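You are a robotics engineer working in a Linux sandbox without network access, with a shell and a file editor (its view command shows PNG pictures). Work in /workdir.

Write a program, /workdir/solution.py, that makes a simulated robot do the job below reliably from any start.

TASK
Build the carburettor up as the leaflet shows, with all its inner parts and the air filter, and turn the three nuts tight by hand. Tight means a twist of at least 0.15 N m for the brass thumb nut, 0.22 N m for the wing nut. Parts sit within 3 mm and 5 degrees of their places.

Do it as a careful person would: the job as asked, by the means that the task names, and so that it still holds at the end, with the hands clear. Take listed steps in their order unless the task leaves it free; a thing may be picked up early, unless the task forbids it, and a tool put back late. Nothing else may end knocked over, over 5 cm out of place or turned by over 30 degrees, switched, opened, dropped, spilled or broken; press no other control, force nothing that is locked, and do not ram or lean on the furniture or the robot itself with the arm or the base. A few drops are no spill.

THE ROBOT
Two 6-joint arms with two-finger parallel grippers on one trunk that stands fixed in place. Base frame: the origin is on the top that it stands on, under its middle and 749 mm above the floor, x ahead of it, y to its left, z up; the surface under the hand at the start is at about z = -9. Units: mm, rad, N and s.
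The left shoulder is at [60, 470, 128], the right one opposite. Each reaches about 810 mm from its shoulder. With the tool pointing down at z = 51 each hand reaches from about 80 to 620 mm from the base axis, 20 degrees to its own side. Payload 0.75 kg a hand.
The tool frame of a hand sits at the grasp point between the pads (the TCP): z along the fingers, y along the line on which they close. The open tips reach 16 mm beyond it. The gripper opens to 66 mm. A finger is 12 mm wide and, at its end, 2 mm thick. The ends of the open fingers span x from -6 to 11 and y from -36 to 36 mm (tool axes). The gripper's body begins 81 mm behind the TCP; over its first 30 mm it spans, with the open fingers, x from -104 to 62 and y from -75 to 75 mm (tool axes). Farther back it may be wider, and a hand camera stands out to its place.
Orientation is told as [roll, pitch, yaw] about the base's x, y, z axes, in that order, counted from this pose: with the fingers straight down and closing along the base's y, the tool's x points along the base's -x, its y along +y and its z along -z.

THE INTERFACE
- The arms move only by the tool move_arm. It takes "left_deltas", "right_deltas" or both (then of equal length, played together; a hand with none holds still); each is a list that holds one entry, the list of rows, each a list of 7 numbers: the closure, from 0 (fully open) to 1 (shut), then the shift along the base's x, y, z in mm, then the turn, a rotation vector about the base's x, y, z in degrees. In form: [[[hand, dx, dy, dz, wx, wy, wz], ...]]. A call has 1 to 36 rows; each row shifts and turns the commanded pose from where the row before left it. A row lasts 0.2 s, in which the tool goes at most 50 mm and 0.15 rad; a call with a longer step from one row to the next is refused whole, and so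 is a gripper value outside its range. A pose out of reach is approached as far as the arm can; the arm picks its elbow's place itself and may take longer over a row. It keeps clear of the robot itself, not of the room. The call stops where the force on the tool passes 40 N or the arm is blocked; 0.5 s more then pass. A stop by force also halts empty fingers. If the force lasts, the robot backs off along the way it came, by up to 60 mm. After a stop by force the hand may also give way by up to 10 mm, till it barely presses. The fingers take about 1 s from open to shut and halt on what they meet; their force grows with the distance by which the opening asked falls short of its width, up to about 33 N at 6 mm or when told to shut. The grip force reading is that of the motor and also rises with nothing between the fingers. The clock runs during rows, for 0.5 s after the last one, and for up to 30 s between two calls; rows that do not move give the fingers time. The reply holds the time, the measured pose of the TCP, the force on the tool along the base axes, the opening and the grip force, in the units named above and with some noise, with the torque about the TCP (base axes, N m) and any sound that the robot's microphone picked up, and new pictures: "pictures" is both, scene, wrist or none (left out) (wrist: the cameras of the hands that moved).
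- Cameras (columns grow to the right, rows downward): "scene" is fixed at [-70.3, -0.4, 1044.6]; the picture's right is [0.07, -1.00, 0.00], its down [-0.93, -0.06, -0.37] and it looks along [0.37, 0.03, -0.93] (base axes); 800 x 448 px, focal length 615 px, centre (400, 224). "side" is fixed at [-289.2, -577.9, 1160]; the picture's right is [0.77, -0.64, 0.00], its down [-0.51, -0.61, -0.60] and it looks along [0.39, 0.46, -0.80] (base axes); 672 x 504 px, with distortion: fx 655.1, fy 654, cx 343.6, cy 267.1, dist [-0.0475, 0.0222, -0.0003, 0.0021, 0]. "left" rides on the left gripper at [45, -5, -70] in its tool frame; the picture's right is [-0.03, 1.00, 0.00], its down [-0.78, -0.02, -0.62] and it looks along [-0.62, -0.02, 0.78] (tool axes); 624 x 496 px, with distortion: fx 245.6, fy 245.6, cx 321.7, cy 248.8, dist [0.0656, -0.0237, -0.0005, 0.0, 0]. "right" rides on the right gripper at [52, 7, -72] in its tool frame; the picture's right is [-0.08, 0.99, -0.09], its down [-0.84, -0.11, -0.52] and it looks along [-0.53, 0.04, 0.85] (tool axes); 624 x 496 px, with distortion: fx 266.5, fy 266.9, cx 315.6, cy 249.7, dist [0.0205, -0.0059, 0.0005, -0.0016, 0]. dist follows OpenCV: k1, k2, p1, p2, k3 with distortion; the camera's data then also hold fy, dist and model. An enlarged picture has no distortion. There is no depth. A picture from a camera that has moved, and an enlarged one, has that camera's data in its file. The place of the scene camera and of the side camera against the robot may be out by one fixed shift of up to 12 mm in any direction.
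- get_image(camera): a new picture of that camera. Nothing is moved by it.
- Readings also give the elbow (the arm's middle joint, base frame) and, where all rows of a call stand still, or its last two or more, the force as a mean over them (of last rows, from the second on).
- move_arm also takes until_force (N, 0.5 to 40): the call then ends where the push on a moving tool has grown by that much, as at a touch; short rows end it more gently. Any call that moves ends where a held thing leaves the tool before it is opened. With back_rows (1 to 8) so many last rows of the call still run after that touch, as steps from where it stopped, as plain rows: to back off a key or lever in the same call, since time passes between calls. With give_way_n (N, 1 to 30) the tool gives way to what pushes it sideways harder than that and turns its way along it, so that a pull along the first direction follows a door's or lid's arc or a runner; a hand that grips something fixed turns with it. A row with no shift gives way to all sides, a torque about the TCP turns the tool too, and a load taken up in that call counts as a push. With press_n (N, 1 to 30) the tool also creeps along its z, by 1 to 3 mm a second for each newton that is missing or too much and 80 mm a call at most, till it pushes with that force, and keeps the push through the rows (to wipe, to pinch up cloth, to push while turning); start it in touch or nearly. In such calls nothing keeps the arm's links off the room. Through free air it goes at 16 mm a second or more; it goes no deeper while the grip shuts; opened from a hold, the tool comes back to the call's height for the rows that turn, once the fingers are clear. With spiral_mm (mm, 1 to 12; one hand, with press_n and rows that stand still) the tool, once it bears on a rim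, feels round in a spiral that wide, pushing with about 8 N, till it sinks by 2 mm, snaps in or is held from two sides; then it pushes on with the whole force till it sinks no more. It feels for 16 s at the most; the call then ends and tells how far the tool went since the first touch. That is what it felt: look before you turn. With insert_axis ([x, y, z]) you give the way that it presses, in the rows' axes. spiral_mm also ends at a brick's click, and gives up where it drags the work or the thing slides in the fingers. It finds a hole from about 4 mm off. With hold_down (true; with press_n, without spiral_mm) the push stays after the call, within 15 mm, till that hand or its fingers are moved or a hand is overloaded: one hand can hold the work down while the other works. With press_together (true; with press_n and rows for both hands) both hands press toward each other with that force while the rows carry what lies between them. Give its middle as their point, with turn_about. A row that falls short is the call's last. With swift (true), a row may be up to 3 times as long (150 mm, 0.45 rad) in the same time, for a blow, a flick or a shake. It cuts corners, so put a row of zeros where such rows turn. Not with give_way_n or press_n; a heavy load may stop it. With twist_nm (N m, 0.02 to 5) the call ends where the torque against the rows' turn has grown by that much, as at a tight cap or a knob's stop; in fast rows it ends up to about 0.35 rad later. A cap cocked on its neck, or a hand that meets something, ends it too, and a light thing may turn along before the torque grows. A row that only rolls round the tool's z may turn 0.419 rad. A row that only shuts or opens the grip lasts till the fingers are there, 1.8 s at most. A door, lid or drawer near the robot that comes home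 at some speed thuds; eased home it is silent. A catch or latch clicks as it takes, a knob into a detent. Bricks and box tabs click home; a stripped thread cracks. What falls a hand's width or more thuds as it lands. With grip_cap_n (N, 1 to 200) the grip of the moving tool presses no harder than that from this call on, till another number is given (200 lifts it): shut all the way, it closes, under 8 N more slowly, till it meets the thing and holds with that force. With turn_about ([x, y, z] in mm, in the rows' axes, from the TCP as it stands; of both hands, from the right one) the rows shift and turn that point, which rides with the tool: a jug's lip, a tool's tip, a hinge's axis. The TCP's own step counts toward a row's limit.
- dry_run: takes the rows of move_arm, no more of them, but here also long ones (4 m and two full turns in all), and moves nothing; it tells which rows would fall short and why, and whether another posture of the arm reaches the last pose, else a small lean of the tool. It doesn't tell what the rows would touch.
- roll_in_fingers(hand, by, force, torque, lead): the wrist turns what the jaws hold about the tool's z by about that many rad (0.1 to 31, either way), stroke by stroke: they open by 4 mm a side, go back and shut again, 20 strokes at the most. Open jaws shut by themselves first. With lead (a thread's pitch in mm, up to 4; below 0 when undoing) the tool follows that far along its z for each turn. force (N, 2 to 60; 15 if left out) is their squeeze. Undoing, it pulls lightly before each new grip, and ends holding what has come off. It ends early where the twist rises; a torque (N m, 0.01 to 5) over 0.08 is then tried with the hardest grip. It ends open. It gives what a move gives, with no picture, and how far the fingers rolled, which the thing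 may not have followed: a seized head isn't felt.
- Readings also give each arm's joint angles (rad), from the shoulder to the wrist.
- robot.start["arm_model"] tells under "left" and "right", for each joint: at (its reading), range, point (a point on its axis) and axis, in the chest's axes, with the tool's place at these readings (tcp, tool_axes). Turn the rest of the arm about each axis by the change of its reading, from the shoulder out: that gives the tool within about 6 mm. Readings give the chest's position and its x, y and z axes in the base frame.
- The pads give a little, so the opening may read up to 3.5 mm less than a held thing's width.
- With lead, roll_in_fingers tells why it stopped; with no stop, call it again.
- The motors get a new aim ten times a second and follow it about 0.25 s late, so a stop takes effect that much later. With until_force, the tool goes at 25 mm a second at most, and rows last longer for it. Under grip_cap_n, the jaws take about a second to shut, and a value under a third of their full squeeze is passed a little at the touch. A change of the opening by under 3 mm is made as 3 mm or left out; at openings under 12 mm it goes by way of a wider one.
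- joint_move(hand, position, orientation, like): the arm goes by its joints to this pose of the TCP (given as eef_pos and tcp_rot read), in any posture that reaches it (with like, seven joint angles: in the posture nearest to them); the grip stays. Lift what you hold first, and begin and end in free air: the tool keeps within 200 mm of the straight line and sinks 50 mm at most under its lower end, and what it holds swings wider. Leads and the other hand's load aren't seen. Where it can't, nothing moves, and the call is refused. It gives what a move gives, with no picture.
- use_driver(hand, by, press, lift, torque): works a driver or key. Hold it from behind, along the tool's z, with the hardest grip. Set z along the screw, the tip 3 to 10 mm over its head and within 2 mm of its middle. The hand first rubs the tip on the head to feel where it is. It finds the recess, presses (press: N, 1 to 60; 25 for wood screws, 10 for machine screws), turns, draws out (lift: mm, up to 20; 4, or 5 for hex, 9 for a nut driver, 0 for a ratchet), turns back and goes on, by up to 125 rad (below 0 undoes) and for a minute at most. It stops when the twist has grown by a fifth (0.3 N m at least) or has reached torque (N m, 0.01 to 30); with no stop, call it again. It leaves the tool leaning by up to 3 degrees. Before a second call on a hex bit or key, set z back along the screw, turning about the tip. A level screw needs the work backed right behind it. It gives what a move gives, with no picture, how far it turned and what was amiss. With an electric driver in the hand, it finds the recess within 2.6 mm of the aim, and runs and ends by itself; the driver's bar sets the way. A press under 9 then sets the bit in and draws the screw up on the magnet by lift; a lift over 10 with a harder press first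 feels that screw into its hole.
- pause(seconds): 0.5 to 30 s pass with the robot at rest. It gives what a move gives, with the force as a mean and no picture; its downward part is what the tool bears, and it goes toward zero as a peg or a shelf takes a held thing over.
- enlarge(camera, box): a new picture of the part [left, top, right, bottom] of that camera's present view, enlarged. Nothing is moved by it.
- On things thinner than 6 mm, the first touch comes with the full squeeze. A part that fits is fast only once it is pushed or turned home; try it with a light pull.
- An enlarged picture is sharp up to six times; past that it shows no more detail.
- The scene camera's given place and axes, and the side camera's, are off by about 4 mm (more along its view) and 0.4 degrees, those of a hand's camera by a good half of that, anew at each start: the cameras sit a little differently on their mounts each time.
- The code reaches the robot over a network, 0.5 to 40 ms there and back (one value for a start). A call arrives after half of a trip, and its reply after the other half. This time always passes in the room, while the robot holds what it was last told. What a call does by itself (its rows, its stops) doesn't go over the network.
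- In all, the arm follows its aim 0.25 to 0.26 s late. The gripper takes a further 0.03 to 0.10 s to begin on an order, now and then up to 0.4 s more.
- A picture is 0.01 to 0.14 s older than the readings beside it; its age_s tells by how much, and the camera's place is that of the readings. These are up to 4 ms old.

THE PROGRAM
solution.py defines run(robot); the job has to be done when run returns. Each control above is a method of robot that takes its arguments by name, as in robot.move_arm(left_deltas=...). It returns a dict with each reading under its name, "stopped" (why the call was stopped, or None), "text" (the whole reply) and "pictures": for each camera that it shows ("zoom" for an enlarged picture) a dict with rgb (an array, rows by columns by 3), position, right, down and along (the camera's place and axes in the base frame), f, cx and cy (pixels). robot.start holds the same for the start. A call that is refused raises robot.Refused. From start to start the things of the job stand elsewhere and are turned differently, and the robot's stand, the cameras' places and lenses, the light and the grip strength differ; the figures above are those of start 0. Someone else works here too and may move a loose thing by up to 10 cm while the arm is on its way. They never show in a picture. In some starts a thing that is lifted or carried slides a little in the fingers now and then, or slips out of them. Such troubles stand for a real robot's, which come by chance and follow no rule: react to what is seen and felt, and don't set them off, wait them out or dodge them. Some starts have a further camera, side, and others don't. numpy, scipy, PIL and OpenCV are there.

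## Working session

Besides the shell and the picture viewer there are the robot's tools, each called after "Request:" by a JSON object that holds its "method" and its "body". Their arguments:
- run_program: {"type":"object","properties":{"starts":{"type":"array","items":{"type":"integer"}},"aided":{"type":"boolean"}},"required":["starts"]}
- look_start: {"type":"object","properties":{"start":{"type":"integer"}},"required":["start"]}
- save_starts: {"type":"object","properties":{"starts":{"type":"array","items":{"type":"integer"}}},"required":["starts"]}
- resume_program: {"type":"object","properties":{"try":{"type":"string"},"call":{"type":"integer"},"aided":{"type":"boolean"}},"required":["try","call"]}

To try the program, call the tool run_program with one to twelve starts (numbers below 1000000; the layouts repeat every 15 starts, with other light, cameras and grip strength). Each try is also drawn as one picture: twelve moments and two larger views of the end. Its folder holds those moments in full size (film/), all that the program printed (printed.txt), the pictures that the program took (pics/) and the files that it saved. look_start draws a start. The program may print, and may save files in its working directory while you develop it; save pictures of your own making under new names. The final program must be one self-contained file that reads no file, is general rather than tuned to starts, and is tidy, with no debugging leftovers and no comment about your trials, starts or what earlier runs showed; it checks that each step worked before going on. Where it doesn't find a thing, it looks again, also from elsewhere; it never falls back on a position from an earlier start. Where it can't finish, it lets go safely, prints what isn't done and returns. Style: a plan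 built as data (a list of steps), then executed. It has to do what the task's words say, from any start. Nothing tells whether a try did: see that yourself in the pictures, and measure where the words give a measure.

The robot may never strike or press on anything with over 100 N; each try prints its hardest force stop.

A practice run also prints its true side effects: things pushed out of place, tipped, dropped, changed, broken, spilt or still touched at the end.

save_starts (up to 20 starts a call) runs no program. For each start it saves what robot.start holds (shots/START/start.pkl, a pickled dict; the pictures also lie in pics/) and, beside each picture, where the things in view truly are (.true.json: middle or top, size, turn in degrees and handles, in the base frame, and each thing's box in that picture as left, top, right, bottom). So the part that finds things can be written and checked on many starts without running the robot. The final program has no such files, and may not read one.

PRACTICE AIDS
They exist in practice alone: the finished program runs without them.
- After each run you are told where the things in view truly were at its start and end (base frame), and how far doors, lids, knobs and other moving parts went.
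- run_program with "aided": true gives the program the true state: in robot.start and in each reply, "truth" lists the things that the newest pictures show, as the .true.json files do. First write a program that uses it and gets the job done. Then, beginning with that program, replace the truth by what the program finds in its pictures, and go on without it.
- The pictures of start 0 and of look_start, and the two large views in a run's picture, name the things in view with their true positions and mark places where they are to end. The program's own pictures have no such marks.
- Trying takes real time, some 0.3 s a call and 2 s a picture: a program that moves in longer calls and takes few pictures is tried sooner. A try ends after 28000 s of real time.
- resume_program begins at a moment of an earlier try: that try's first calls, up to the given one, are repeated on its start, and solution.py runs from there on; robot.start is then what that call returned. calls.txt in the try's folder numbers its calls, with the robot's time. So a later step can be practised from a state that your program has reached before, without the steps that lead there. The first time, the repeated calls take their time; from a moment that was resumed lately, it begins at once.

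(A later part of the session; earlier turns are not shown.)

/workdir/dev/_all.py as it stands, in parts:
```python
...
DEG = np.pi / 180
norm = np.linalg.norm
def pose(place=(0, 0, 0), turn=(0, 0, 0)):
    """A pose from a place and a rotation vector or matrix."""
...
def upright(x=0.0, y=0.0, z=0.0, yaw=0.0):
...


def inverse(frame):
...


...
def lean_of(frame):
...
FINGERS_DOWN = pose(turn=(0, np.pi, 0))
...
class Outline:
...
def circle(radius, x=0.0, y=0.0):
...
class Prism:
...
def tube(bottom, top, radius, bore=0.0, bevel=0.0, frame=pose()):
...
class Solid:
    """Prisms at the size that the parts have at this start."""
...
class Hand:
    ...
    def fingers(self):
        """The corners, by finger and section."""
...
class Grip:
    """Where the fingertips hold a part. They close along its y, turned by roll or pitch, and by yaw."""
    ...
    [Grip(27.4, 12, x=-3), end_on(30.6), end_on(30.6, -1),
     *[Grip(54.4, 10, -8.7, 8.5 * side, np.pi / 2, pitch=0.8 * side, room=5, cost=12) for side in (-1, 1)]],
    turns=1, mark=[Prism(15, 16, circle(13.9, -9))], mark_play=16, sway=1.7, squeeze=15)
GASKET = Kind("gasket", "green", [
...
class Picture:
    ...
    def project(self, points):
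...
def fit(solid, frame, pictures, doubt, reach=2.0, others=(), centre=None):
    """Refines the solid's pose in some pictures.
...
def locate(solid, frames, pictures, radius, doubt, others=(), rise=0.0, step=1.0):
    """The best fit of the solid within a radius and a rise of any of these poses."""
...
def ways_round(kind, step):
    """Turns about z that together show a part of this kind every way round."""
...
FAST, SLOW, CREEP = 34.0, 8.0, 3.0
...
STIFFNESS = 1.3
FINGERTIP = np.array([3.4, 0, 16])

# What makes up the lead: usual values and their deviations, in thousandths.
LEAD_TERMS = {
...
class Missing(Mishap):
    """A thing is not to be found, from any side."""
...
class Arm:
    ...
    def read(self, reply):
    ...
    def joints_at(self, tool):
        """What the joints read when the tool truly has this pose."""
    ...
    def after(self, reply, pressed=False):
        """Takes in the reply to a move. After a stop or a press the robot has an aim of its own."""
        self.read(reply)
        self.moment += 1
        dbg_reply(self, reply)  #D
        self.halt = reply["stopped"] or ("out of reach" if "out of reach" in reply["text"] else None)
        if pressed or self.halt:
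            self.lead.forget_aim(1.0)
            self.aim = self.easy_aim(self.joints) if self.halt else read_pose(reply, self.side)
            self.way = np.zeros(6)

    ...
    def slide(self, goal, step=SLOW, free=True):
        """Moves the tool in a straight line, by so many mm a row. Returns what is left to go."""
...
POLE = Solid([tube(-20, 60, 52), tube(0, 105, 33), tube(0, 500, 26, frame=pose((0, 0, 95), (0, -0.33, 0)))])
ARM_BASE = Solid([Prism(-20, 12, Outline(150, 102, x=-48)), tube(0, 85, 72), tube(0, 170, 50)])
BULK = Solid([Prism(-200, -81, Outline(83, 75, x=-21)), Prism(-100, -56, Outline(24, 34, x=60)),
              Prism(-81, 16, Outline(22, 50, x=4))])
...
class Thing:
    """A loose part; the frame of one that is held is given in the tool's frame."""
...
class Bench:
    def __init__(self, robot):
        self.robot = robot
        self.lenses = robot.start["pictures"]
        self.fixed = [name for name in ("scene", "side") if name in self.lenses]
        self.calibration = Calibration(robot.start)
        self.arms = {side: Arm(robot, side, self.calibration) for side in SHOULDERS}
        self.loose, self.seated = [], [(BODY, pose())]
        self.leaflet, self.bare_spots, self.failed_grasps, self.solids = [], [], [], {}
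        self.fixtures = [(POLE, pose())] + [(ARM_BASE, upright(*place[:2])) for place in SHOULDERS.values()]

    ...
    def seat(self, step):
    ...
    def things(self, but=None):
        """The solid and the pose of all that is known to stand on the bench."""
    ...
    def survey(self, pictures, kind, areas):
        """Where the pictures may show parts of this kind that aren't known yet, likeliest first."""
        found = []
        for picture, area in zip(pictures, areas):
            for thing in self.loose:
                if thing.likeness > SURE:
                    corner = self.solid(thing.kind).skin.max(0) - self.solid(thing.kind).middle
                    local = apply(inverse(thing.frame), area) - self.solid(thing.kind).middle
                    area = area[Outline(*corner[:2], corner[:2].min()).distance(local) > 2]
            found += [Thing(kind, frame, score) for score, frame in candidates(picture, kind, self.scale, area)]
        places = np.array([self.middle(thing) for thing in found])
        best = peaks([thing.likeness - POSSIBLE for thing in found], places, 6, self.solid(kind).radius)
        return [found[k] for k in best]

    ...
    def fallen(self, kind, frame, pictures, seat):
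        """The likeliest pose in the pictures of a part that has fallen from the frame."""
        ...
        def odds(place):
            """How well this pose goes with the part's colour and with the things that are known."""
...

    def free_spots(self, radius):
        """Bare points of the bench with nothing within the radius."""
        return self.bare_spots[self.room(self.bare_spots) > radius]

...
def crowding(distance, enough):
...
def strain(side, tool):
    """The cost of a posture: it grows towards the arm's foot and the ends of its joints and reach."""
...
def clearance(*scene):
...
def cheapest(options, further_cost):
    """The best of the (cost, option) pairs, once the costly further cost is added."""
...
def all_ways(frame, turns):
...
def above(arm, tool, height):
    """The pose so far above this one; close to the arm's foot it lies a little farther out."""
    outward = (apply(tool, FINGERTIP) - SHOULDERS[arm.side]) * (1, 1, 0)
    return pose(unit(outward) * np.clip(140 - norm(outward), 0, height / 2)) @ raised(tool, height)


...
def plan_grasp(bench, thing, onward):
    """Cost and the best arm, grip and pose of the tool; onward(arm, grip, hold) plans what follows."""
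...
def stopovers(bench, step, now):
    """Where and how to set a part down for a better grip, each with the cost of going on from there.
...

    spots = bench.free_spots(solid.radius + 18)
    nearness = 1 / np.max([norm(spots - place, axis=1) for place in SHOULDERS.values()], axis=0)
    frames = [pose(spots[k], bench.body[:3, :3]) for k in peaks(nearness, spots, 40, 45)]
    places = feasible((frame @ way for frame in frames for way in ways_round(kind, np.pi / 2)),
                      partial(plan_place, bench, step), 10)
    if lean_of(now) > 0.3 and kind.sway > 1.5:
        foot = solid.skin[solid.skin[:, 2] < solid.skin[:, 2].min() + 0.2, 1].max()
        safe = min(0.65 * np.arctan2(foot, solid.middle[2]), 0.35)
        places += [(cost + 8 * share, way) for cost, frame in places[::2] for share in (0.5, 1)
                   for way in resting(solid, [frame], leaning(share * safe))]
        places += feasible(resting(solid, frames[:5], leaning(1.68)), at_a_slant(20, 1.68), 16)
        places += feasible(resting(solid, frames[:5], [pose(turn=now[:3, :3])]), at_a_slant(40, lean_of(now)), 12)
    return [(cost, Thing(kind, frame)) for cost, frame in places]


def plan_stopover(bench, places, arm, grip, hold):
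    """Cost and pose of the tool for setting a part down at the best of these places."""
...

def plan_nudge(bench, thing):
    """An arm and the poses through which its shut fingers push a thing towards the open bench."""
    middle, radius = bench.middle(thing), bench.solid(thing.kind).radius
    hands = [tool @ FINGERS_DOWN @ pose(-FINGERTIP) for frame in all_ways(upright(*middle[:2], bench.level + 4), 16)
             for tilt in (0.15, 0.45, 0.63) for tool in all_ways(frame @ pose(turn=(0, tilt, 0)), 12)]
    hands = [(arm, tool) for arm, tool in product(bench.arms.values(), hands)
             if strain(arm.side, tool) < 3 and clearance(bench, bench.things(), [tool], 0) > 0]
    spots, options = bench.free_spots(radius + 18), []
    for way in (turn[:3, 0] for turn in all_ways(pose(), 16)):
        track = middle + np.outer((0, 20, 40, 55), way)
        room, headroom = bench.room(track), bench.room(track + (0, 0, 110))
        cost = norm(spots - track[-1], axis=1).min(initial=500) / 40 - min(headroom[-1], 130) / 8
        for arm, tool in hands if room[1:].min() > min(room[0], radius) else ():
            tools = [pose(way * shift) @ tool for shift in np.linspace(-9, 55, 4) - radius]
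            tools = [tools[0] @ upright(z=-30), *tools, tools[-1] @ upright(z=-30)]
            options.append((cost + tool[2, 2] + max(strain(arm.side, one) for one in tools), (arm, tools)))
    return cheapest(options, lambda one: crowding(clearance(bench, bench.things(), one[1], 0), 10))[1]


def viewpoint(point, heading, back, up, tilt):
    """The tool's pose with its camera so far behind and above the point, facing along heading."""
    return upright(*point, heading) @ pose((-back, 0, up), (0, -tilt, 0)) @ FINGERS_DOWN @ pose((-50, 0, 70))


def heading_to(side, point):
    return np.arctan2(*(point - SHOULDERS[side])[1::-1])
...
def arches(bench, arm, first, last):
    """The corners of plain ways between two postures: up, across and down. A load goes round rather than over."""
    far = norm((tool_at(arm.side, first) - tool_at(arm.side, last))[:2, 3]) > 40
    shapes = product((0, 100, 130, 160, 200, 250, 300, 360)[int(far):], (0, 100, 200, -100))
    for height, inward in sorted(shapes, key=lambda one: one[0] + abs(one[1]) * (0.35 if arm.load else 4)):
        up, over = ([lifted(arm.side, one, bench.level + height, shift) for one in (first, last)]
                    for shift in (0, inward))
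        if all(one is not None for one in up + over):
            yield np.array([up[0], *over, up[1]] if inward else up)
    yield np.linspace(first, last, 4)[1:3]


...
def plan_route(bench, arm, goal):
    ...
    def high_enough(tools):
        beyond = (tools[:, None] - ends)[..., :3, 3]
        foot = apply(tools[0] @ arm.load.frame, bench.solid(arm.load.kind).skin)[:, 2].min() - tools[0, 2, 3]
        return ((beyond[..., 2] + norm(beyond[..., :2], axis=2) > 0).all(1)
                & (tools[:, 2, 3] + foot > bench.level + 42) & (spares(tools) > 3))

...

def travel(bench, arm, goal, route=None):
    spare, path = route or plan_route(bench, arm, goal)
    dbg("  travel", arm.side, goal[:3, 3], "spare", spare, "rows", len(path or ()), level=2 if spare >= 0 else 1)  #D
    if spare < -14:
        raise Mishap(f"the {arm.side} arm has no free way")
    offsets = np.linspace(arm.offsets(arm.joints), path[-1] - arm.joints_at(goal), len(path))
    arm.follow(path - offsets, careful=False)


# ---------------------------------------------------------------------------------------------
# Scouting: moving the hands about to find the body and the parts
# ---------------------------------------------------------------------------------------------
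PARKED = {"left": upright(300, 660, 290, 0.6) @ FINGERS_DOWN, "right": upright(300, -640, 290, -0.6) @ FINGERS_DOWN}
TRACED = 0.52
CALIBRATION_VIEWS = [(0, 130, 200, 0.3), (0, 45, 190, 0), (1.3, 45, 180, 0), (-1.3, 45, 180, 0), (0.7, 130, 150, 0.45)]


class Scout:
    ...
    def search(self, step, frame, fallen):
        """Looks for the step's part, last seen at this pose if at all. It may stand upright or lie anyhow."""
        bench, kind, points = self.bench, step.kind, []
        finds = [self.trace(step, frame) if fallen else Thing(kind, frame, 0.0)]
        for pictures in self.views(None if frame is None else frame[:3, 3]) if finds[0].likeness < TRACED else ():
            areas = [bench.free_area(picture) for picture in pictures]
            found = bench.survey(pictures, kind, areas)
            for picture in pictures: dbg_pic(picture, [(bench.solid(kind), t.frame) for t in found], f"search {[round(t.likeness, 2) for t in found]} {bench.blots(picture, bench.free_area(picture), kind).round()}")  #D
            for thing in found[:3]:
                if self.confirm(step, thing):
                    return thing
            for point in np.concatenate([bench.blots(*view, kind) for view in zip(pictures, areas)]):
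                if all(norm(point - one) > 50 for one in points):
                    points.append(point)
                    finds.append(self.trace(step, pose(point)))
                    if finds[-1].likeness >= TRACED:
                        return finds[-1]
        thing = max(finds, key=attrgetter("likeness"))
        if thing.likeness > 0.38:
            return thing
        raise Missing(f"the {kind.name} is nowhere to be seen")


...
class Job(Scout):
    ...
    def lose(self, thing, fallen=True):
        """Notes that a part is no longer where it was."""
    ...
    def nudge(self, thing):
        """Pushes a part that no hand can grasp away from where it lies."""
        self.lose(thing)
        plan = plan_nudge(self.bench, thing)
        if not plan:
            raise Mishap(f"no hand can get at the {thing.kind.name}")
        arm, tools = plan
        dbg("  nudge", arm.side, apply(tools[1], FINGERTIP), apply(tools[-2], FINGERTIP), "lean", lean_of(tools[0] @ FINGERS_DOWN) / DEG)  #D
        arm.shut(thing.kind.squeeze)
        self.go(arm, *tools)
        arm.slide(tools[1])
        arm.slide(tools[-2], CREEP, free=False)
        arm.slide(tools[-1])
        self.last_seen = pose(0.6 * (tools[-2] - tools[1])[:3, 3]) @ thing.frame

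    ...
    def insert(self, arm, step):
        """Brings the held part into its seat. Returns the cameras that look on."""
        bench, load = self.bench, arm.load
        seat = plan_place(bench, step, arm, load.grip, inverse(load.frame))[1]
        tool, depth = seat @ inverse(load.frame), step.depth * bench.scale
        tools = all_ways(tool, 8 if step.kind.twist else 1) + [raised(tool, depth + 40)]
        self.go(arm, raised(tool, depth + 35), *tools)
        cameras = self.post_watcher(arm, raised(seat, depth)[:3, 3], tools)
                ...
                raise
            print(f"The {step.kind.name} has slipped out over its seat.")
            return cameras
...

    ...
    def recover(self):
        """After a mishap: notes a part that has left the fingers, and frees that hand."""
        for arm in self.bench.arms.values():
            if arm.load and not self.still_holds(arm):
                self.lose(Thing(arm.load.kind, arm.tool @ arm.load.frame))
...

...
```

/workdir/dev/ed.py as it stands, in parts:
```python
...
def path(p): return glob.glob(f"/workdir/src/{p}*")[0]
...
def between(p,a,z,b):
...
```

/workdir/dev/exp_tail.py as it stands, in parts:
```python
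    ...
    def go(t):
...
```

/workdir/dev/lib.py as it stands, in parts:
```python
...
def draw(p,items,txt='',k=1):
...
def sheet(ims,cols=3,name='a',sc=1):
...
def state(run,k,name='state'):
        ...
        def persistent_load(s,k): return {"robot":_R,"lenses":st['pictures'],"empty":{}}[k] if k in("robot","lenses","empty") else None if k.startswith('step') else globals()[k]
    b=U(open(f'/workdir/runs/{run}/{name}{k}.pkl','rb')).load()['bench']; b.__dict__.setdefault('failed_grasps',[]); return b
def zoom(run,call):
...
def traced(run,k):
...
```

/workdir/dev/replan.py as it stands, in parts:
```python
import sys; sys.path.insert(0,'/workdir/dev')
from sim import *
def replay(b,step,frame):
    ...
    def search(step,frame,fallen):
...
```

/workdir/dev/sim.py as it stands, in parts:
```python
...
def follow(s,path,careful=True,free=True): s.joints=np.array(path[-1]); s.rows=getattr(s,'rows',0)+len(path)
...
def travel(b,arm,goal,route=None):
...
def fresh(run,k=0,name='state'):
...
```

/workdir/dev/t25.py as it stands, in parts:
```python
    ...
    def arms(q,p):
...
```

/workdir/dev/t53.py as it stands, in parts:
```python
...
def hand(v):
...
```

Request:
{"method": "run_program", "body": {"starts": [161], "aided": true}}

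```text
start 161: the program ran to its end; ended at 22 s after 83 calls; force stops 0; side effects: none; picture: runs/039_start161/film.png
truly, at the start (base frame, mm): brass emulsion tube middle [193.0, 238.0, 15.0], turned -84.0 degrees; brass emulsion tube middle [196.0, 204.0, 15.0], turned -84.0 degrees; pump spring middle [200.0, 167.0, 5.0], turned -84.0 degrees; pump plunger middle [204.0, 130.0, 7.0], turned -84.0 degrees; fuel strainer middle [93.0, 240.0, 11.0], turned -52.0 degrees; grey choke tube middle [401.0, 11.0, 8.0], turned -75.0 degrees; grey choke tube middle [251.0, 164.0, 8.0], turned -80.0 degrees; booster venturi middle [274.0, 243.0, 1.0], turned -79.0 degrees; booster venturi middle [229.0, 315.0, 1.0], turned -94.0 degrees; brass float middle [365.0, 111.0, 8.0], turned -96.0 degrees; green gasket middle [263.0, -196.0, 5.0], turned -84.0 degrees; top cover middle [247.0, -377.0, 30.0], turned -118.0 degrees; filter element middle [387.0, 259.0, 12.0], turned -92.0 degrees; filter lid middle [444.0, -144.0, 2.0], turned -80.0 degrees; brass thumb nut middle [415.0, -251.0, 2.0], turned -66.0 degrees; brass thumb nut middle [419.0, -334.0, 2.0], turned -52.0 degrees
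truly, at the end (base frame, mm): brass emulsion tube middle [193.0, 238.0, 15.0], turned -84.0 degrees; brass emulsion tube middle [196.0, 204.0, 15.0], turned -84.0 degrees; pump spring middle [200.0, 167.0, 5.0], turned -84.0 degrees; pump plunger middle [204.0, 130.0, 7.0], turned -84.0 degrees; fuel strainer middle [93.0, 240.0, 11.0], turned -52.0 degrees; grey choke tube middle [401.0, 11.0, 8.0], turned -75.0 degrees; grey choke tube middle [251.0, 164.0, 8.0], turned -80.0 degrees; booster venturi middle [274.0, 243.0, 1.0], turned -79.0 degrees; booster venturi middle [229.0, 315.0, 1.0], turned -94.0 degrees; brass float middle [365.0, 111.0, 8.0], turned -96.0 degrees; green gasket middle [263.0, -196.0, 5.0], turned -84.0 degrees; top cover middle [247.0, -377.0, 30.0], turned -118.0 degrees; filter element middle [387.0, 259.0, 12.0], turned -92.0 degrees; filter lid middle [444.0, -144.0, 2.0], turned -80.0 degrees; brass thumb nut middle [415.0, -251.0, 2.0], turned -66.0 degrees; brass thumb nut middle [419.0, -334.0, 2.0], turned -52.0 degrees
gap 65.9
63 0 0.35 [(120, []), (130, []), (135, []), (140, []), (145, []), (150, [])]
63 0 0.77 [(120, []), (130, []), (135, []), (140, []), (145, []), (150, [])]
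63 0.5 0.35 [(120, [82, 78, 74, 70]), (130, [78, 74, 70, 66]), (135, [78, 74, 70, 66]), (140, []), (145, []), (150, [])]
63 0.5 0.77 [(120, [86, 82, 78, 74]), (130, [78, 74, 70, 66]), (135, []), (140, []), (145, []), (150, [])]
45 0 0.35 [(120, [78, 74, 70, 66]), (130, []), (135, []), (140, []), (145, []), (150, [])]
45 0 0.77 [(120, [74, 70, 66, 42]), (130, []), (135, []), (140, []), (145, []), (150, [])]
45 0.5 0.35 [(120, [82, 78, 74, 70]), (130, [78, 74, 70, 66]), (135, []), (140, []), (145, []), (150, [])]
45 0.5 0.77 [(120, [86, 82, 78, 74]), (130, [74, 70, 66, 62]), (135, []), (140, []), (145, []), (150, [])]
25 0 0.35 [(120, [78, 74, 70, 66]), (130, []), (135, []), (140, []), (145, []), (150, [])]
25 0 0.77 [(120, [74, 70, 66, 62]), (130, []), (135, []), (140, []), (145, []), (150, [])]
25 0.5 0.35 [(120, [82, 78, 74, 70]), (130, [14, 10, 6, 2]), (135, []), (140, []), (145, []), (150, [])]
25 0.5 0.77 [(120, [82, 78, 74, 70]), (130, []), (135, []), (140, []), (145, []), (150, [])]
```

```bash
cd /workdir && ./lg 037_start171 1 13 13 | grep -vE "fallen|TRACE|inf$|TEXT" | cut -c1-110 | sed -n 1,60p; ./lg 037_start163 1 16 16 | grep -vE "fallen|TRACE|inf$|TEXT|search|trace 0.[0-3]" | cut -c1-110 | head -24
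```

```text
2285|STEP 13 thumb nut t=4341 cpu=3183
2285|  plan thumb nut 0.01 right [ 0.47 0.07 0.69 0.01 0.8 -0.32] tilt 0.64
2287|  pic 632 inspect thumb nut 0.58 [-0.66 0.23 -0.71 -0.01 -1.34 -0.65]
2291|  pic 633 inspect thumb nut 0.63 [-0.01 0.01 0.11 -0.57 -0.39 -0.78]
2297|  shut 16.30 of 18.12
2298|  put down at [145.04 -45.41 15.3 ] lean 0.00 hand 0.18
2299|DROP carry 17 16 [143.91 -44.62 31.63]
2300|MISHAP dropped for a test
2301|  lost at [144. -44.5 31.73] 0.00
2324|  pic 636 trace 0.36 [175.33 -29.13 -0.58] lean 100
2327|  pic 637 search [(0.38), (0.3), (0.26), (0.26)] [[ 250. -85. -9.] [ 162. -25. -9.] [ 240. -145. -9.]]
2329|  pic 638 confirm thumb nut 0.35 [ 203.15 -153.44 -8.55]
2331|  pic 639 confirm thumb nut 0.23 [238.21 -78.64 -9.69]
2333|  pic 640 confirm thumb nut 0.26 [248.67 -92.26 -7.95]
2351|  pic 643 trace 0.64 [ 205.11 -157.14 -0.03] lean 92
2351|  plan thumb nut 11.55 left [-1.32 0.78 -0.37 -0.14 0.62 0.19] tilt 32.06
2354|  pic 644 inspect thumb nut 0.46 [-1.13 -0.33 -0.71 0.6 0.13 2.83]
2357|  pic 645 inspect thumb nut 0.48 [-0.43 0.23 1.21 -3.66 -0.68 -1.99]
2361|  shut 16.50 of 18.12
2362|  put down at [139.34 91.41 14.66] lean 20.05 hand 40.98
2388|  pic 648 trace 0.73 [145.46 90.27 1.03] lean 179
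2388|  plan thumb nut 51.64 left [-1.54 0.23 0.55 0.6 0.68 -1.48] tilt 23.78
2390|  pic 649 inspect thumb nut 0.69 [-0.61 -0.56 -0.12 -0.69 -0.84 -0.55]
2393|  pic 650 inspect thumb nut 0.76 [-0.1 0.09 0.04 -0.56 -0.21 -0.26]
2400|  shut 16.60 of 18.12
2401|  put down at [105.24 -0.53 13. ] lean 179.13 hand 23.36
2430|  pic 653 trace 0.71 [100.98 -1.09 1.52] lean 179
2480|  plan thumb nut 36.64 right [1.21 0.43 0.37 1.08 0.72 1.2 ] tilt 40.79
2482|  pic 654 inspect thumb nut 0.68 [-1.45 -0.89 0.24 -1.28 0.6 0.42]
2485|  pic 655 inspect thumb nut 0.73 [-0.04 0.01 -0.17 -0.09 -0.19 0.04]
2490|  shut 16.50 of 18.12
2491|  put down at [191.87 -2.29 13.22] lean 96.26 hand 43.85
2494|MISHAP the right arm did not get there (stopped in row 14 (right hand): the force on the tool passed its 
2495|  put down at [191.87 -2.29 13.22] lean 96.26 hand 43.85
2498|MISHAP the right arm did not get there (stopped in row 13 (right hand): the force on the tool passed its 
2499|  put down at [191.87 -2.29 13.22] lean 96.26 hand 43.85
2502|MISHAP the right arm did not get there (stopped in row 14 (right hand): the force on the tool passed its 
2503|  put down at [191.87 -2.29 13.22] lean 96.26 hand 43.85
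2506|MISHAP the right arm did not get there (stopped in row 14 (right hand): the force on the tool passed its 
2507|  put down at [191.87 -2.29 13.22] lean 96.26 hand 43.85
2509|MISHAP the right arm did not get there (stopped in row 6 (right hand): the force on the tool passed its l
2510|FAILED
1325|STEP 16 wing nut t=2472 cpu=1435
1325|  plan wing nut 2.52 left [-0.28 -0.04 0.93 -0.56 0.94 2.32] tilt 27.69
1327|  pic 518 inspect wing nut 0.79 [ 0.33 -0.27 -0.85 -1.94 1.14 -0.69]
1330|  pic 519 inspect wing nut 0.76 [ 0.63 0.52 0.46 0.95 -0.52 -0.25]
1335|  shut 13.30 of 14.40
1336|  put down at [ 99.78 -173.9 18.5 ] lean 0.00 hand 28.20
1338|DROP carry 8 42 [171.95 384.03 108.2 ]
1339|MISHAP dropped for a test
1340|  lost at [171.76 384.13 107.69] 0.00
1362|  pic 522 trace 0.58 [131.79 349.53 5.47] lean 121
1362|  nudge left [105.85 349.53 0.73] [169.85 349.53 0.73] lean 36.10
1385|  pic 525 trace 0.40 [162.22 364.13 7.24] lean 53
1389|  pic 527 confirm wing nut 0.32 [163.06 378.7 -2.48]
1407|  pic 530 trace 0.41 [165.84 368.36 3.75] lean 124
1447|  pic 538 confirm wing nut 0.25 [159.25 376.04 -1.5 ]
1470|  pic 541 confirm wing nut 0.24 [163.14 364.78 -1.79]
1472|  pic 542 confirm wing nut 0.29 [539.26 590.9 -3.9 ]
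1475|  pic 543 confirm wing nut 0.26 [ -12.7 -373.92 -3.31]
1493|  pic 546 trace 0.48 [542.64 33.9 12.15] lean 57
1553|  pic 558 confirm wing nut 0.26 [ 46.99 607.59 -4.43]
1555|  pic 559 confirm wing nut 0.25 [173.94 365.48 -3.63]
1577|  pic 564 confirm wing nut 0.13 [242.53 220.93 -4.45]
1579|  pic 565 confirm wing nut 0.00 [312.52 77.99 -3.5 ]
1601|  pic 570 confirm wing nut 0.28 [480.65 616.33 -4.32]
```

```bash
cd /workdir && cat > /tmp/e.py <<'E'
import sys; sys.path.insert(0,'/workdir/dev'); from ed import *
sub('70',"np.clip(140 - norm(outward), 0, height / 2)","np.clip(120 + 0.8 * height - norm(outward), 0, height / 2)")
sub('70',"solid.middle[2]), 0.35)","solid.middle[2]), 0.5)")
sub('80','''        """After a mishap: notes a part that has left the fingers, and frees that hand."""
        for arm in self.bench.arms.values():
''','''        """After a mishap: backs off where an arm fell short, and notes a part that has left the fingers."""
        for arm in self.bench.arms.values():
            if arm.halt == OUT_OF_REACH:
                with suppress(Mishap):
                    arm.follow([arm.joints_at(above(arm, arm.tool, 42))], careful=False)
''')
sub('50','''("out of reach" if "out of reach" in reply["text"] else None)''','''(OUT_OF_REACH if OUT_OF_REACH in reply["text"] else None)''')
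sub('50','''FINGERTIP = np.array([3.4, 0, 16])
''','''FINGERTIP = np.array([3.4, 0, 16])
OUT_OF_REACH = "out of reach"
''')
sub('80',"has slipped out over its seat.","has left the fingers over its seat.")
sub('75','''TRACED = 0.52
''','''TRACED = 0.52
MOST_TRACES = 9
''')
sub('75','''                if all(norm(point - one) > 50 for one in points):
''','''                if len(points) < MOST_TRACES and all(norm(point - one) > 50 for one in points):
''')
between('75','''        thing = max(finds, key=attrgetter("likeness"))''','''        raise Missing(f"the {kind.name} is nowhere''','''
        def credit(thing):
            """A faint likeness counts for less far from where the part was, and in its seat, which looks like it."""
            way = 0 if frame is None else norm((thing.frame - frame)[:2, 3])
            in_seat = norm((thing.frame - bench.seat(step))[:2, 3]) < 5
            return thing.likeness - (0.06 + way / 200 if in_seat else way / 3000)

        if credit(thing := max(finds, key=credit)) > 0.37:
            return thing
''')
between('70','def plan_nudge(','def viewpoint(','''def plan_nudge(bench, thing):
    """An arm and the poses through which its shut fingers push a thing towards the open bench."""
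    middle, solid, others = bench.middle(thing), bench.solid(thing.kind), bench.things(but=thing)
    hands = [tool @ FINGERS_DOWN @ pose(-FINGERTIP) for frame in all_ways(upright(*middle[:2], bench.level + 6), 16)
             for tilt in (0.15, 0.45, 0.63) for tool in all_ways(frame @ pose(turn=(0, tilt, 0)), 12)]
    hands = [(arm, tool) for arm, tool in product(bench.arms.values(), hands)
             if strain(arm.side, tool) < 3 and clearance(bench, others, [tool], 0) > 0]
    spots, options = bench.free_spots(solid.radius + 18), []
    for way, back in product((turn[:3, 0] for turn in all_ways(pose(), 16)), (10, 30)):
        track = middle + np.outer((0, 20, 40, 55), way)
        room, headroom = bench.room(track), bench.room(track + (0, 0, 110))
        cost = back / 20 + norm(spots - track[-1], axis=1).min(initial=500) / 40 - min(headroom[-1], 130) / 8
        for arm, tool in hands if room[1:].min() > min(room[0], solid.radius) else ():
            tools = [pose(way * shift) @ tool for shift in np.linspace(-back, 55, 4) - solid.radius]
            tools = [tools[0] @ upright(z=-30), *tools, tools[-1] @ upright(z=-30)]
            options.append((cost + tool[2, 2] + max(strain(arm.side, one) for one in tools), (arm, tools)))

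    def further_cost(option):
        on_the_way_down = clearance(bench, [(solid, thing.frame)], option[1][:2], 0) - 4
        return crowding(min(on_the_way_down, clearance(bench, others, option[1], 0)), 10)

    return cheapest(options, further_cost)[1]


''')
sub('80','''        self.go(arm, *tools)
        arm.slide(tools[1])
''','''        self.bench.loose.append(thing)
        try:
            self.go(arm, *tools)
        finally:
            self.lose(thing)
        arm.slide(tools[1], CREEP)
''')
sub('25','''     *[Grip(54.4, 10, -8.7, 8.5 * side, np.pi / 2, pitch=0.8 * side, room=5, cost=12) for side in (-1, 1)]],
    turns=1, mark=[Prism(15, 16, circle(13.9, -9))], mark_play=16, sway=1.7, squeeze=15)''','''     *[Grip(54.4, z, -8.7, 8.5 * side, np.pi / 2, pitch=pitch * side, room=5, cost=12)
       for z, pitch in ((10, 0.8), (21, 2.4)) for side in (-1, 1)]],
    turns=1, mark=[Prism(15, 16, circle(13.9, -9))], mark_play=16, squeeze=15)''')
sub('70','''    arm.follow(path - offsets, careful=False)
''','''    try:
        arm.follow(path - offsets, careful=False)
    finally:
        bench.unseen_height += 50 * ("force" in (arm.halt or ""))
''')
sub('70','''def travel(bench, arm, goal, route=None):
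''','''def travel(bench, arm, goal, route=None):
    """Takes the arm to the goal. If it knocks against something, later ways keep higher."""
''')
sub('70',"> bench.level + 42)","> bench.level + bench.unseen_height)")
sub('70','''    shapes = product((0, 100, 130, 160, 200, 250, 300, 360)[int(far):], (0, 100, 200, -100))
''','''    heights = [0] * (not far) + list(min(bench.unseen_height, 140) + np.array([58, 88, 118, 158, 208, 258, 318]))
    shapes = product(heights, (0, 100, 200, -100))
''')
sub('60','''        self.fixtures = [(POLE''','''        self.unseen_height = 42.0
        self.fixtures = [(POLE''')
E
python /tmp/e.py; sed -i "s/b.__dict__.setdefault('failed_grasps',\[\]);/b.__dict__.setdefault('failed_grasps',[]); b.__dict__.setdefault('unseen_height',42.);/" dev/lib.py; ./build.py; cat > /tmp/w.py <<'E'
import sys; sys.path.insert(0,'/workdir/dev')
from replan import *
b,step,frame,P=traced('037_start163',10); t0=time.time()
t=b.fallen(step.kind,frame,P,b.seat(step)); print(t.likeness,lean_of(t.frame)/DEG,time.time()-t0)
print(replay(fresh('037_start163',10,'trace'),step,t.frame))
E
(timeout 500 python /tmp/w.py | cut -c1-900) & (timeout 500 python dev/sim.py 14 1 6 | cut -c1-400); wait; python dev/seats.py 34 | cut -c1-160
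```

```text
2617 lines
14 [156. 163.] -128 60s 1687 lllllrrrrr | 8: tilt 36 h 0.0 | 11: tilt 44 h 0.0 | 12: plan thumb nut inf; put down at [240.04 41.06 24.19] lean 0.0 hand 20.0 | 13: plan thumb nut inf; put down at [265. -0. 23.84] lean 0.0 hand 0.0
1 [200. 115.] -103 47s 1379 lllllrrrrr | 8: tilt 36 h 0.0 | 11: tilt 28 h 0.0 | 13: plan thumb nut inf; put down at [307.99 -3.7 19.65] lean 0.0 hand 20.0
6 [283.  56.] -94 81s 1291 lllllrrrrr | 13: plan thumb nut inf; put down at [145. -45. 17.93] lean 0.0 hand 0.0 | 16: plan wing nut inf; put down at [ 89.67 180.74 12.43] lean 0.0 hand 36.0
choke tube 24
   support [0.69 0.69 0.69 0.7  0.7 ] aside [0.5 0.5 0.9] z [-0.23 -0.22 -0.09 -0.07 -0.05] lean [0.4 0.5 0.5 0.5] yaw [0. 0.]
booster venturi 24
   support [0.63 0.64 0.66 0.66 0.66] aside [0.8 0.8 0.9] z [-0.12 -0.09  0.1   0.1   0.13] lean [0.2 0.2 0.3 0.3] yaw [2.   2.08]
emulsion tube 24
   support [0.75 0.75 0.77 0.78 0.79] aside [0.5 0.5 0.6] z [0.03 0.05 0.13 0.13 0.13] lean [0.6 0.6 0.7 1. ] yaw [0. 0.]
pump spring 12
   support [0.6  0.65 0.72 0.72 0.73] aside [0.6 0.6 0.8] z [-2.31 -0.46  0.25  1.31  1.6 ] lean [1.7 1.8 1.9 1.9] yaw [0. 0.]
pump plunger 12
   support [0.64 0.67 0.68 0.68 0.68] aside [0.3 0.3 0.4] z [0.11 0.14 0.4  1.02 1.04] lean [1.8 2.  2.  2.7] yaw [0. 0.]
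fuel strainer 12
   support [0.79 0.82 0.83 0.83 0.83] aside [1.1 1.3 2. ] z [-0.31 -0.26  0.01  0.03  0.07] lean [1.1 1.3 1.5 3.1] yaw [0. 0.]
float 12
   support [0.62 0.65 0.65 0.72 0.72] aside [1.5 1.7 2. ] z [-0.12 -0.05  0.3   0.3   0.86] lean [1.1 1.2 2.9 3.3] yaw [0.97 1.81]
gasket 12
   support [0.4  0.74 0.75 0.75 0.76] aside [0.8 0.8 0.9] z [-0.6  -0.08  0.06  0.06  0.09] lean [0.3 0.3 0.3 2.9] yaw [0.47 0.6 ]
top cover 11
   support [0.69 0.7  0.7  0.7  0.72] aside [0.8 1.  1.1] z [-0.62 -0.28 -0.09 -0.05 -0.02] lean [0.3 0.3 0.4 0.5] yaw [0.32 0.34]
thumb nut 24
   support [0.54 0.54 0.56 0.57 0.58] aside [1.  1.1 1.8] z [0.28 0.37 0.71 0.94 2.76] lean [2.1 2.2 2.6 2.8] yaw [0. 0.]
filter element 11
   support [0.64 0.67 0.69 0.7  0.71] aside [0.7 0.8 1. ] z [-0.17 -0.04  0.21  0.22  0.27] lean [0.2 0.3 0.4 0.4] yaw [0. 0.]
filter lid 11
   support [0.69 0.69 0.72 0.73 0.73] aside [0.9 0.9 0.9] z [0.66 0.68 1.03 1.04 1.04] lean [0.3 0.4 0.4 0.6] yaw [0. 0.]
wing nut 10
   support [0.6  0.6  0.6  0.65 0.65] aside [0.3 0.5 1. ] z [-0.74 -0.64 -0.41 -0.34 -0.33] lean [1.5 1.7 1.8 2. ] yaw [83.07 88.23]
```

```bash
cd /workdir && cat > /tmp/w.py <<'E'
import sys; sys.path.insert(0,'/workdir/dev')
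from replan import *
b,step,frame,P=traced('037_start163',10); t0=time.time()
t=b.fallen(step.kind,frame,P,b.seat(step)); print(t.likeness,lean_of(t.frame)/DEG,time.time()-t0)
b=fresh('037_start163',10,'trace'); b.loose.append(t)
t0=time.time(); print(plan_grasp(b,t,partial(plan_place,b,step))[0],time.time()-t0)
t0=time.time(); pl=stopovers(b,step,t.frame); print(len(pl),[(round(c),round(lean_of(x.frame)/DEG)) for c,x in pl],time.time()-t0)
t0=time.time(); c,p=plan_grasp(b,t,partial(plan_stopover,b,pl)); print(c,p and p[1],time.time()-t0)
if p:
    c,tool=plan_stopover(b,pl,p[0],p[1],inverse(t.frame)@p[2]); print(lean_of(tool@inverse(p[2])@t.frame)/DEG)
E
timeout 280 python -u /tmp/w.py > /tmp/o.txt; cut -c1-700 /tmp/o.txt
```

```text
(no output)
```

```bash
cd /workdir && sed -n '/^def tumbled_poses/,$p' src/35_search.py; ps aux --sort=-%cpu | head -4 | cut -c1-150
```

```text
def tumbled_poses(kind, solid, pictures, places, yaw, step):
    """Rough poses at which the pictures may show the part, its middle on a place: (score, pose).

    A first round with coarse turns only sorts out the unlikely places.
    """
    rough = Solid(kind.mark, solid.scale) if kind.mark and kind.turns > 1 else solid

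    def rounds(coarseness):
        centre = np.median(places, axis=0)
        for turn in tumbles(kind, coarseness * (0.07 + 3 / solid.radius)):
            frame = pose(centre) @ turn @ upright(yaw=yaw) @ pose(-solid.middle)
            yield pose(-centre) @ frame, sum(edge_scores(rough, frame, places - centre, picture, 1.3 * step)
                                             for picture in pictures)

    if kind.turns == 1:
        places = places[np.argsort(-np.max([scores for _, scores in rounds(2.5)], axis=0))[:800]]
    for frame, scores in rounds(1):
        for k in peaks(scores, places, 3, 8):
            yield scores[k], pose(places[k]) @ frame


def stitched(whole, tiles):
    """One sharp picture from a whole view and enlarged pieces of it, each with its own exposure."""
    zoom = tiles[0]["f"] / whole["f"]
    canvas = cv2.resize(np.ascontiguousarray(whole["rgb"], np.uint8), None, fx=zoom, fy=zoom)
    for tile in tiles:
        k = tiles[0]["f"] / tile["f"]
        corner = zoom * np.array([whole["cx"], whole["cy"]]) - k * np.array([tile["cx"], tile["cy"]])
        left, top = np.ceil(np.maximum(corner, 0)).astype(int)
        height, width = (k * np.array(tile["rgb"].shape[:2])).astype(int) - 2
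        piece = canvas[top:top + height, left:left + width]
        shift = corner - (left, top) + (k - 1) / 2
        sharp = cv2.warpAffine(np.float32(tile["rgb"]), np.c_[k * np.eye(2), shift], piece.shape[1::-1],
                               borderMode=cv2.BORDER_REPLICATE)
        gain = (cv2.blur(np.float32(piece), (81, 81)) + 1) / (cv2.blur(sharp, (81, 81)) + 1)
        piece[:] = np.clip(sharp * gain, 0, 255)
    return {"rgb": canvas, **{key: zoom * whole[key] for key in ("f", "cx", "cy")}}


USER       PID %CPU %MEM    VSZ   RSS TTY      STAT START   TIME COMMAND
root         1  0.3  0.3  67344 14388 ?        S<Ll Jan04   6:31 /process_api --firecracker-init --addr 0.0.0.0:2024 --max-ws-buffer-size 32768 --bloc
root     12722  0.3  0.0      0     0 ?        I    14:25   1:21 [kdamond.0]
```

```bash
cd /workdir && cat > /tmp/e.py <<'E'
import sys; sys.path.insert(0,'/workdir/dev'); from ed import *
sub('25',"mark_play=16, squeeze=15)","mark_play=16, sway=1.7, squeeze=15)")
between('60','''        found = []
        for start in starts + [seat, frame]:''','''    def free_spots(''','''
        def refined(start):
            turns = ways_round(kind, 0.25) if kind.turns > 1 else [pose()]
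            doubts = [4] * 3 + [0.2] * 3
            place = locate(solid, [start @ turn for turn in turns], pictures, 2, doubts, others, 3, 2).frame
            place = fit(solid, place, pictures, doubts, 2, others).frame
            supports = [fit(solid, place, [picture], [1] * 3 + [0.03] * 3, 1, others).support for picture in pictures]
            return Thing(kind, place, np.mean(supports) * odds(place))

        best = max(map(refined, starts + [seat, frame]), key=attrgetter("likeness"))
        rolled = [best.frame @ pose(solid.middle, (k * np.pi / 2, 0, 0)) @ pose(-solid.middle) for k in (1, 2, 3)]
        return max([best, *map(refined, rolled)], key=attrgetter("likeness"))

''')
E
python /tmp/e.py; cat > /tmp/w2.py <<'E'
import sys; sys.path.insert(0,'/workdir/dev')
from replan import *
import re
def no(run,call): return int(re.search(rf'\|{call}\|  TRACE (\d+)',open(f'/workdir/runs/{run}/log.txt').read())[1])
ims=[]
for run,call in (('037_start171',2351),('037_start163',1362),('037_start163',1407)):
    b,step,frame,P=traced(run,no(run,call)); t0=time.time()
    t=b.fallen(step.kind,frame,P,b.seat(step)); print(run,call,t.likeness,lean_of(t.frame)/DEG,t.frame[:3,2],time.time()-t0)
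    for p in P:
        u=p.project(b.middle(t)).astype(int); m=draw(p,[(b.solid(t.kind),t.frame)],k=2); m=np.pad(m,((150,150),(150,150),(0,0)))
        ims.append(m[max(2*u[1],0):2*u[1]+300,max(2*u[0],0):2*u[0]+300])
    ims+=[ims[-1]*0]*(3-len(P))
sheet(ims,3)
E
timeout 400 python -u /tmp/w.py > /tmp/o.txt & timeout 400 python -u /tmp/w2.py > /tmp/o2.txt 2>&1; wait; cut -c1-700 /tmp/o.txt /tmp/o2.txt
```

```text
0.843622137090661 177.97145983886628 192.43882298469543
inf 0.036345481872558594
180 [(11, 0), (10, 0), (13, 0), (11, 0), (10, 0), (10, 0), (10, 0), (9, 0), (13, 0), (10, 0), (15, 2), (15, 2), (15, 2), (15, 2), (15, 2), (15, 2), (15, 2), (15, 2), (15, 2), (15, 2), (15, 2), (15, 2), (15, 2), (15, 2), (15, 2), (15, 2), (19, 3), (19, 3), (19, 3), (19, 3), (19, 3), (19, 3), (19, 3), (19, 3), (19, 3), (19, 3), (19, 3), (19, 3), (19, 3), (19, 3), (19, 3), (19, 3), (17, 2), (17, 2), (17, 2), (17, 2), (17, 2), (17, 2), (17, 2), (17, 2), (17, 2), (17, 2), (17, 2), (17, 2), (17, 2), (17, 2), (17, 2), (17, 2), (21, 3), (21, 3), (21, 3), (21, 3), (21, 3), (21, 3), (21, 3), (21, 3), (21, 3), (21, 3), (21, 3), (21, 3), (21, 3), (21, 3), (21, 3), (21, 3), (14, 2), (14, 2), (14, 2), (14
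inf None 0.02290058135986328
037_start171 2351 0.6445418985914417 92.00692892243887 [-0.15  0.99 -0.04] 31.135619163513184
037_start163 1362 0.5781728498724742 121.13960015612497 [ 0.74  0.43 -0.52] 77.27087545394897
037_start163 1407 0.4096386462985375 124.09757716219437 [ 0.54  0.63 -0.56] 44.80394458770752
```

View /workdir/v/a.png

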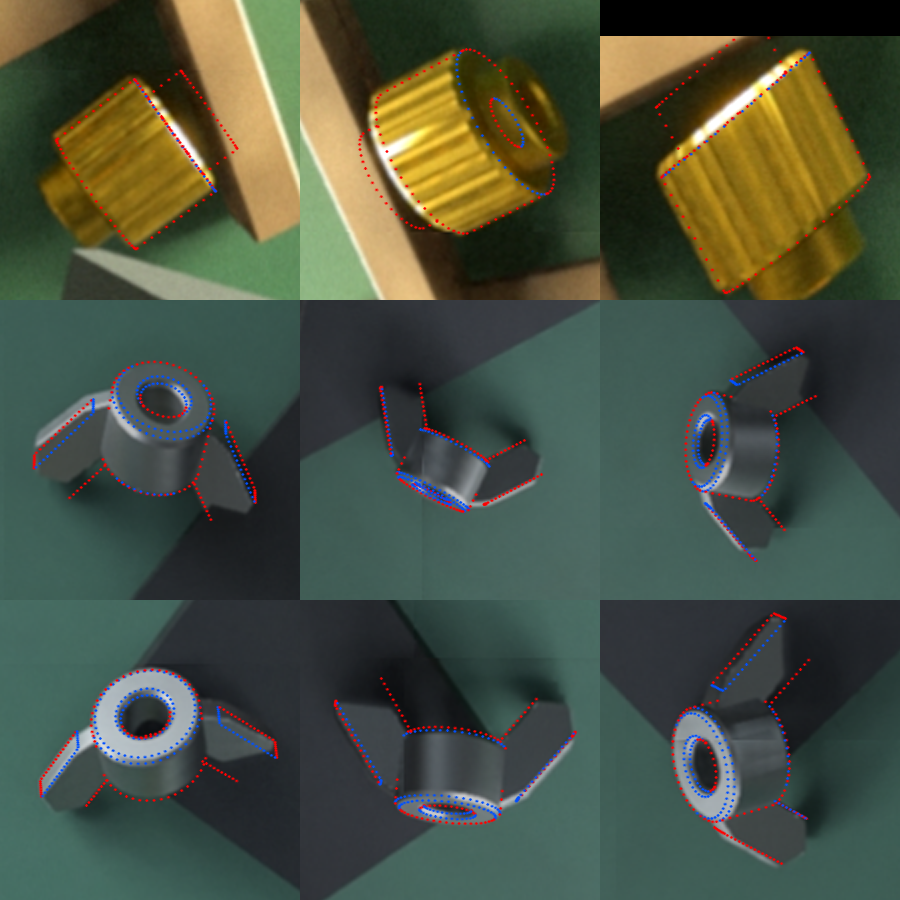

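```bash
cd /workdir && cat > /tmp/e.py <<'E'
import sys; sys.path.insert(0,'/workdir/dev'); from ed import *
sub('60','''        rolled = [best.frame @ pose(solid.middle, (k * np.pi / 2, 0, 0)) @ pose(-solid.middle) for k in (1, 2, 3)]
''','''        rolled = [best.frame @ pose(solid.middle + (0, 0, shift), (k * np.pi / 2, 0, 0)) @ pose(-solid.middle)
                  for k, shift in ((1, 0), (2, 0), (3, 0), (2, 5), (2, -5))]
''')
sub('60','''ARM_BASE = Solid([Prism(-20, 12, Outline(150, 102, x=-48)), tube(0, 85, 72), tube(0, 170, 50)])
''','''ARM_BASE = Solid([Prism(-20, 1, Outline(150, 102, x=-48)), Prism(0, 12, Outline(150, 102, 90, x=-48)),
                  tube(0, 85, 72), tube(0, 170, 50)])
''')
E
python /tmp/e.py; cat >> /tmp/w2.py <<'E'
ims=[draw(p,[(ARM_BASE,upright(60,470))]) for p in P]
b,step,frame,P=traced('037_start164',no('037_start164',200)); ims+=[draw(p,[(ARM_BASE,upright(60,470))]) for p in P]
sheet(ims[:2]+ims[-2:],2,sc=.5)
E
timeout 400 python -u /tmp/w2.py 2>&1 | cut -c1-200
```

```text
037_start171 2351 0.658319740802701 83.98672690738346 [ 0.15 -0.98  0.1 ] 34.14701271057129
037_start163 1362 0.5781728498724742 121.13960015612497 [ 0.74  0.43 -0.52] 78.69592642784119
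037_start163 1407 0.4096386462985375 124.09757716219437 [ 0.54  0.63 -0.56] 45.86467170715332
```

View /workdir/v/a.png

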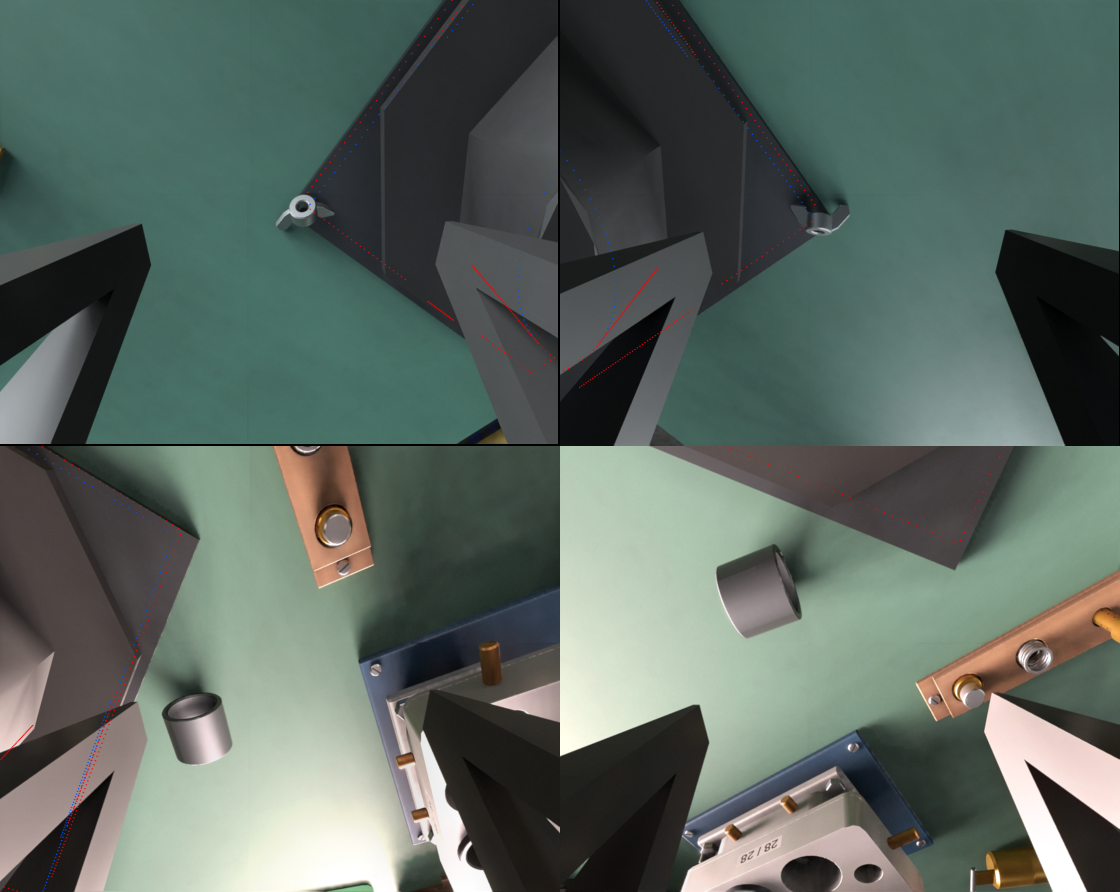

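```bash
cd /workdir && ./build.py && timeout 300 python dev/sim.py 8 | cut -c1-300; rm -rf runs/037_start164/pics runs/00* runs/01*
```

```text
2622 lines
8 [265.  60.] -89 79s 1326 lllllrrrrr | 13: plan thumb nut inf; put down at [145. -45. 20.11] lean 0.0 hand 0.0 | 16: plan wing nut inf; put down at [414.91 99.52 17.41] lean 0.0 hand 36.0
```

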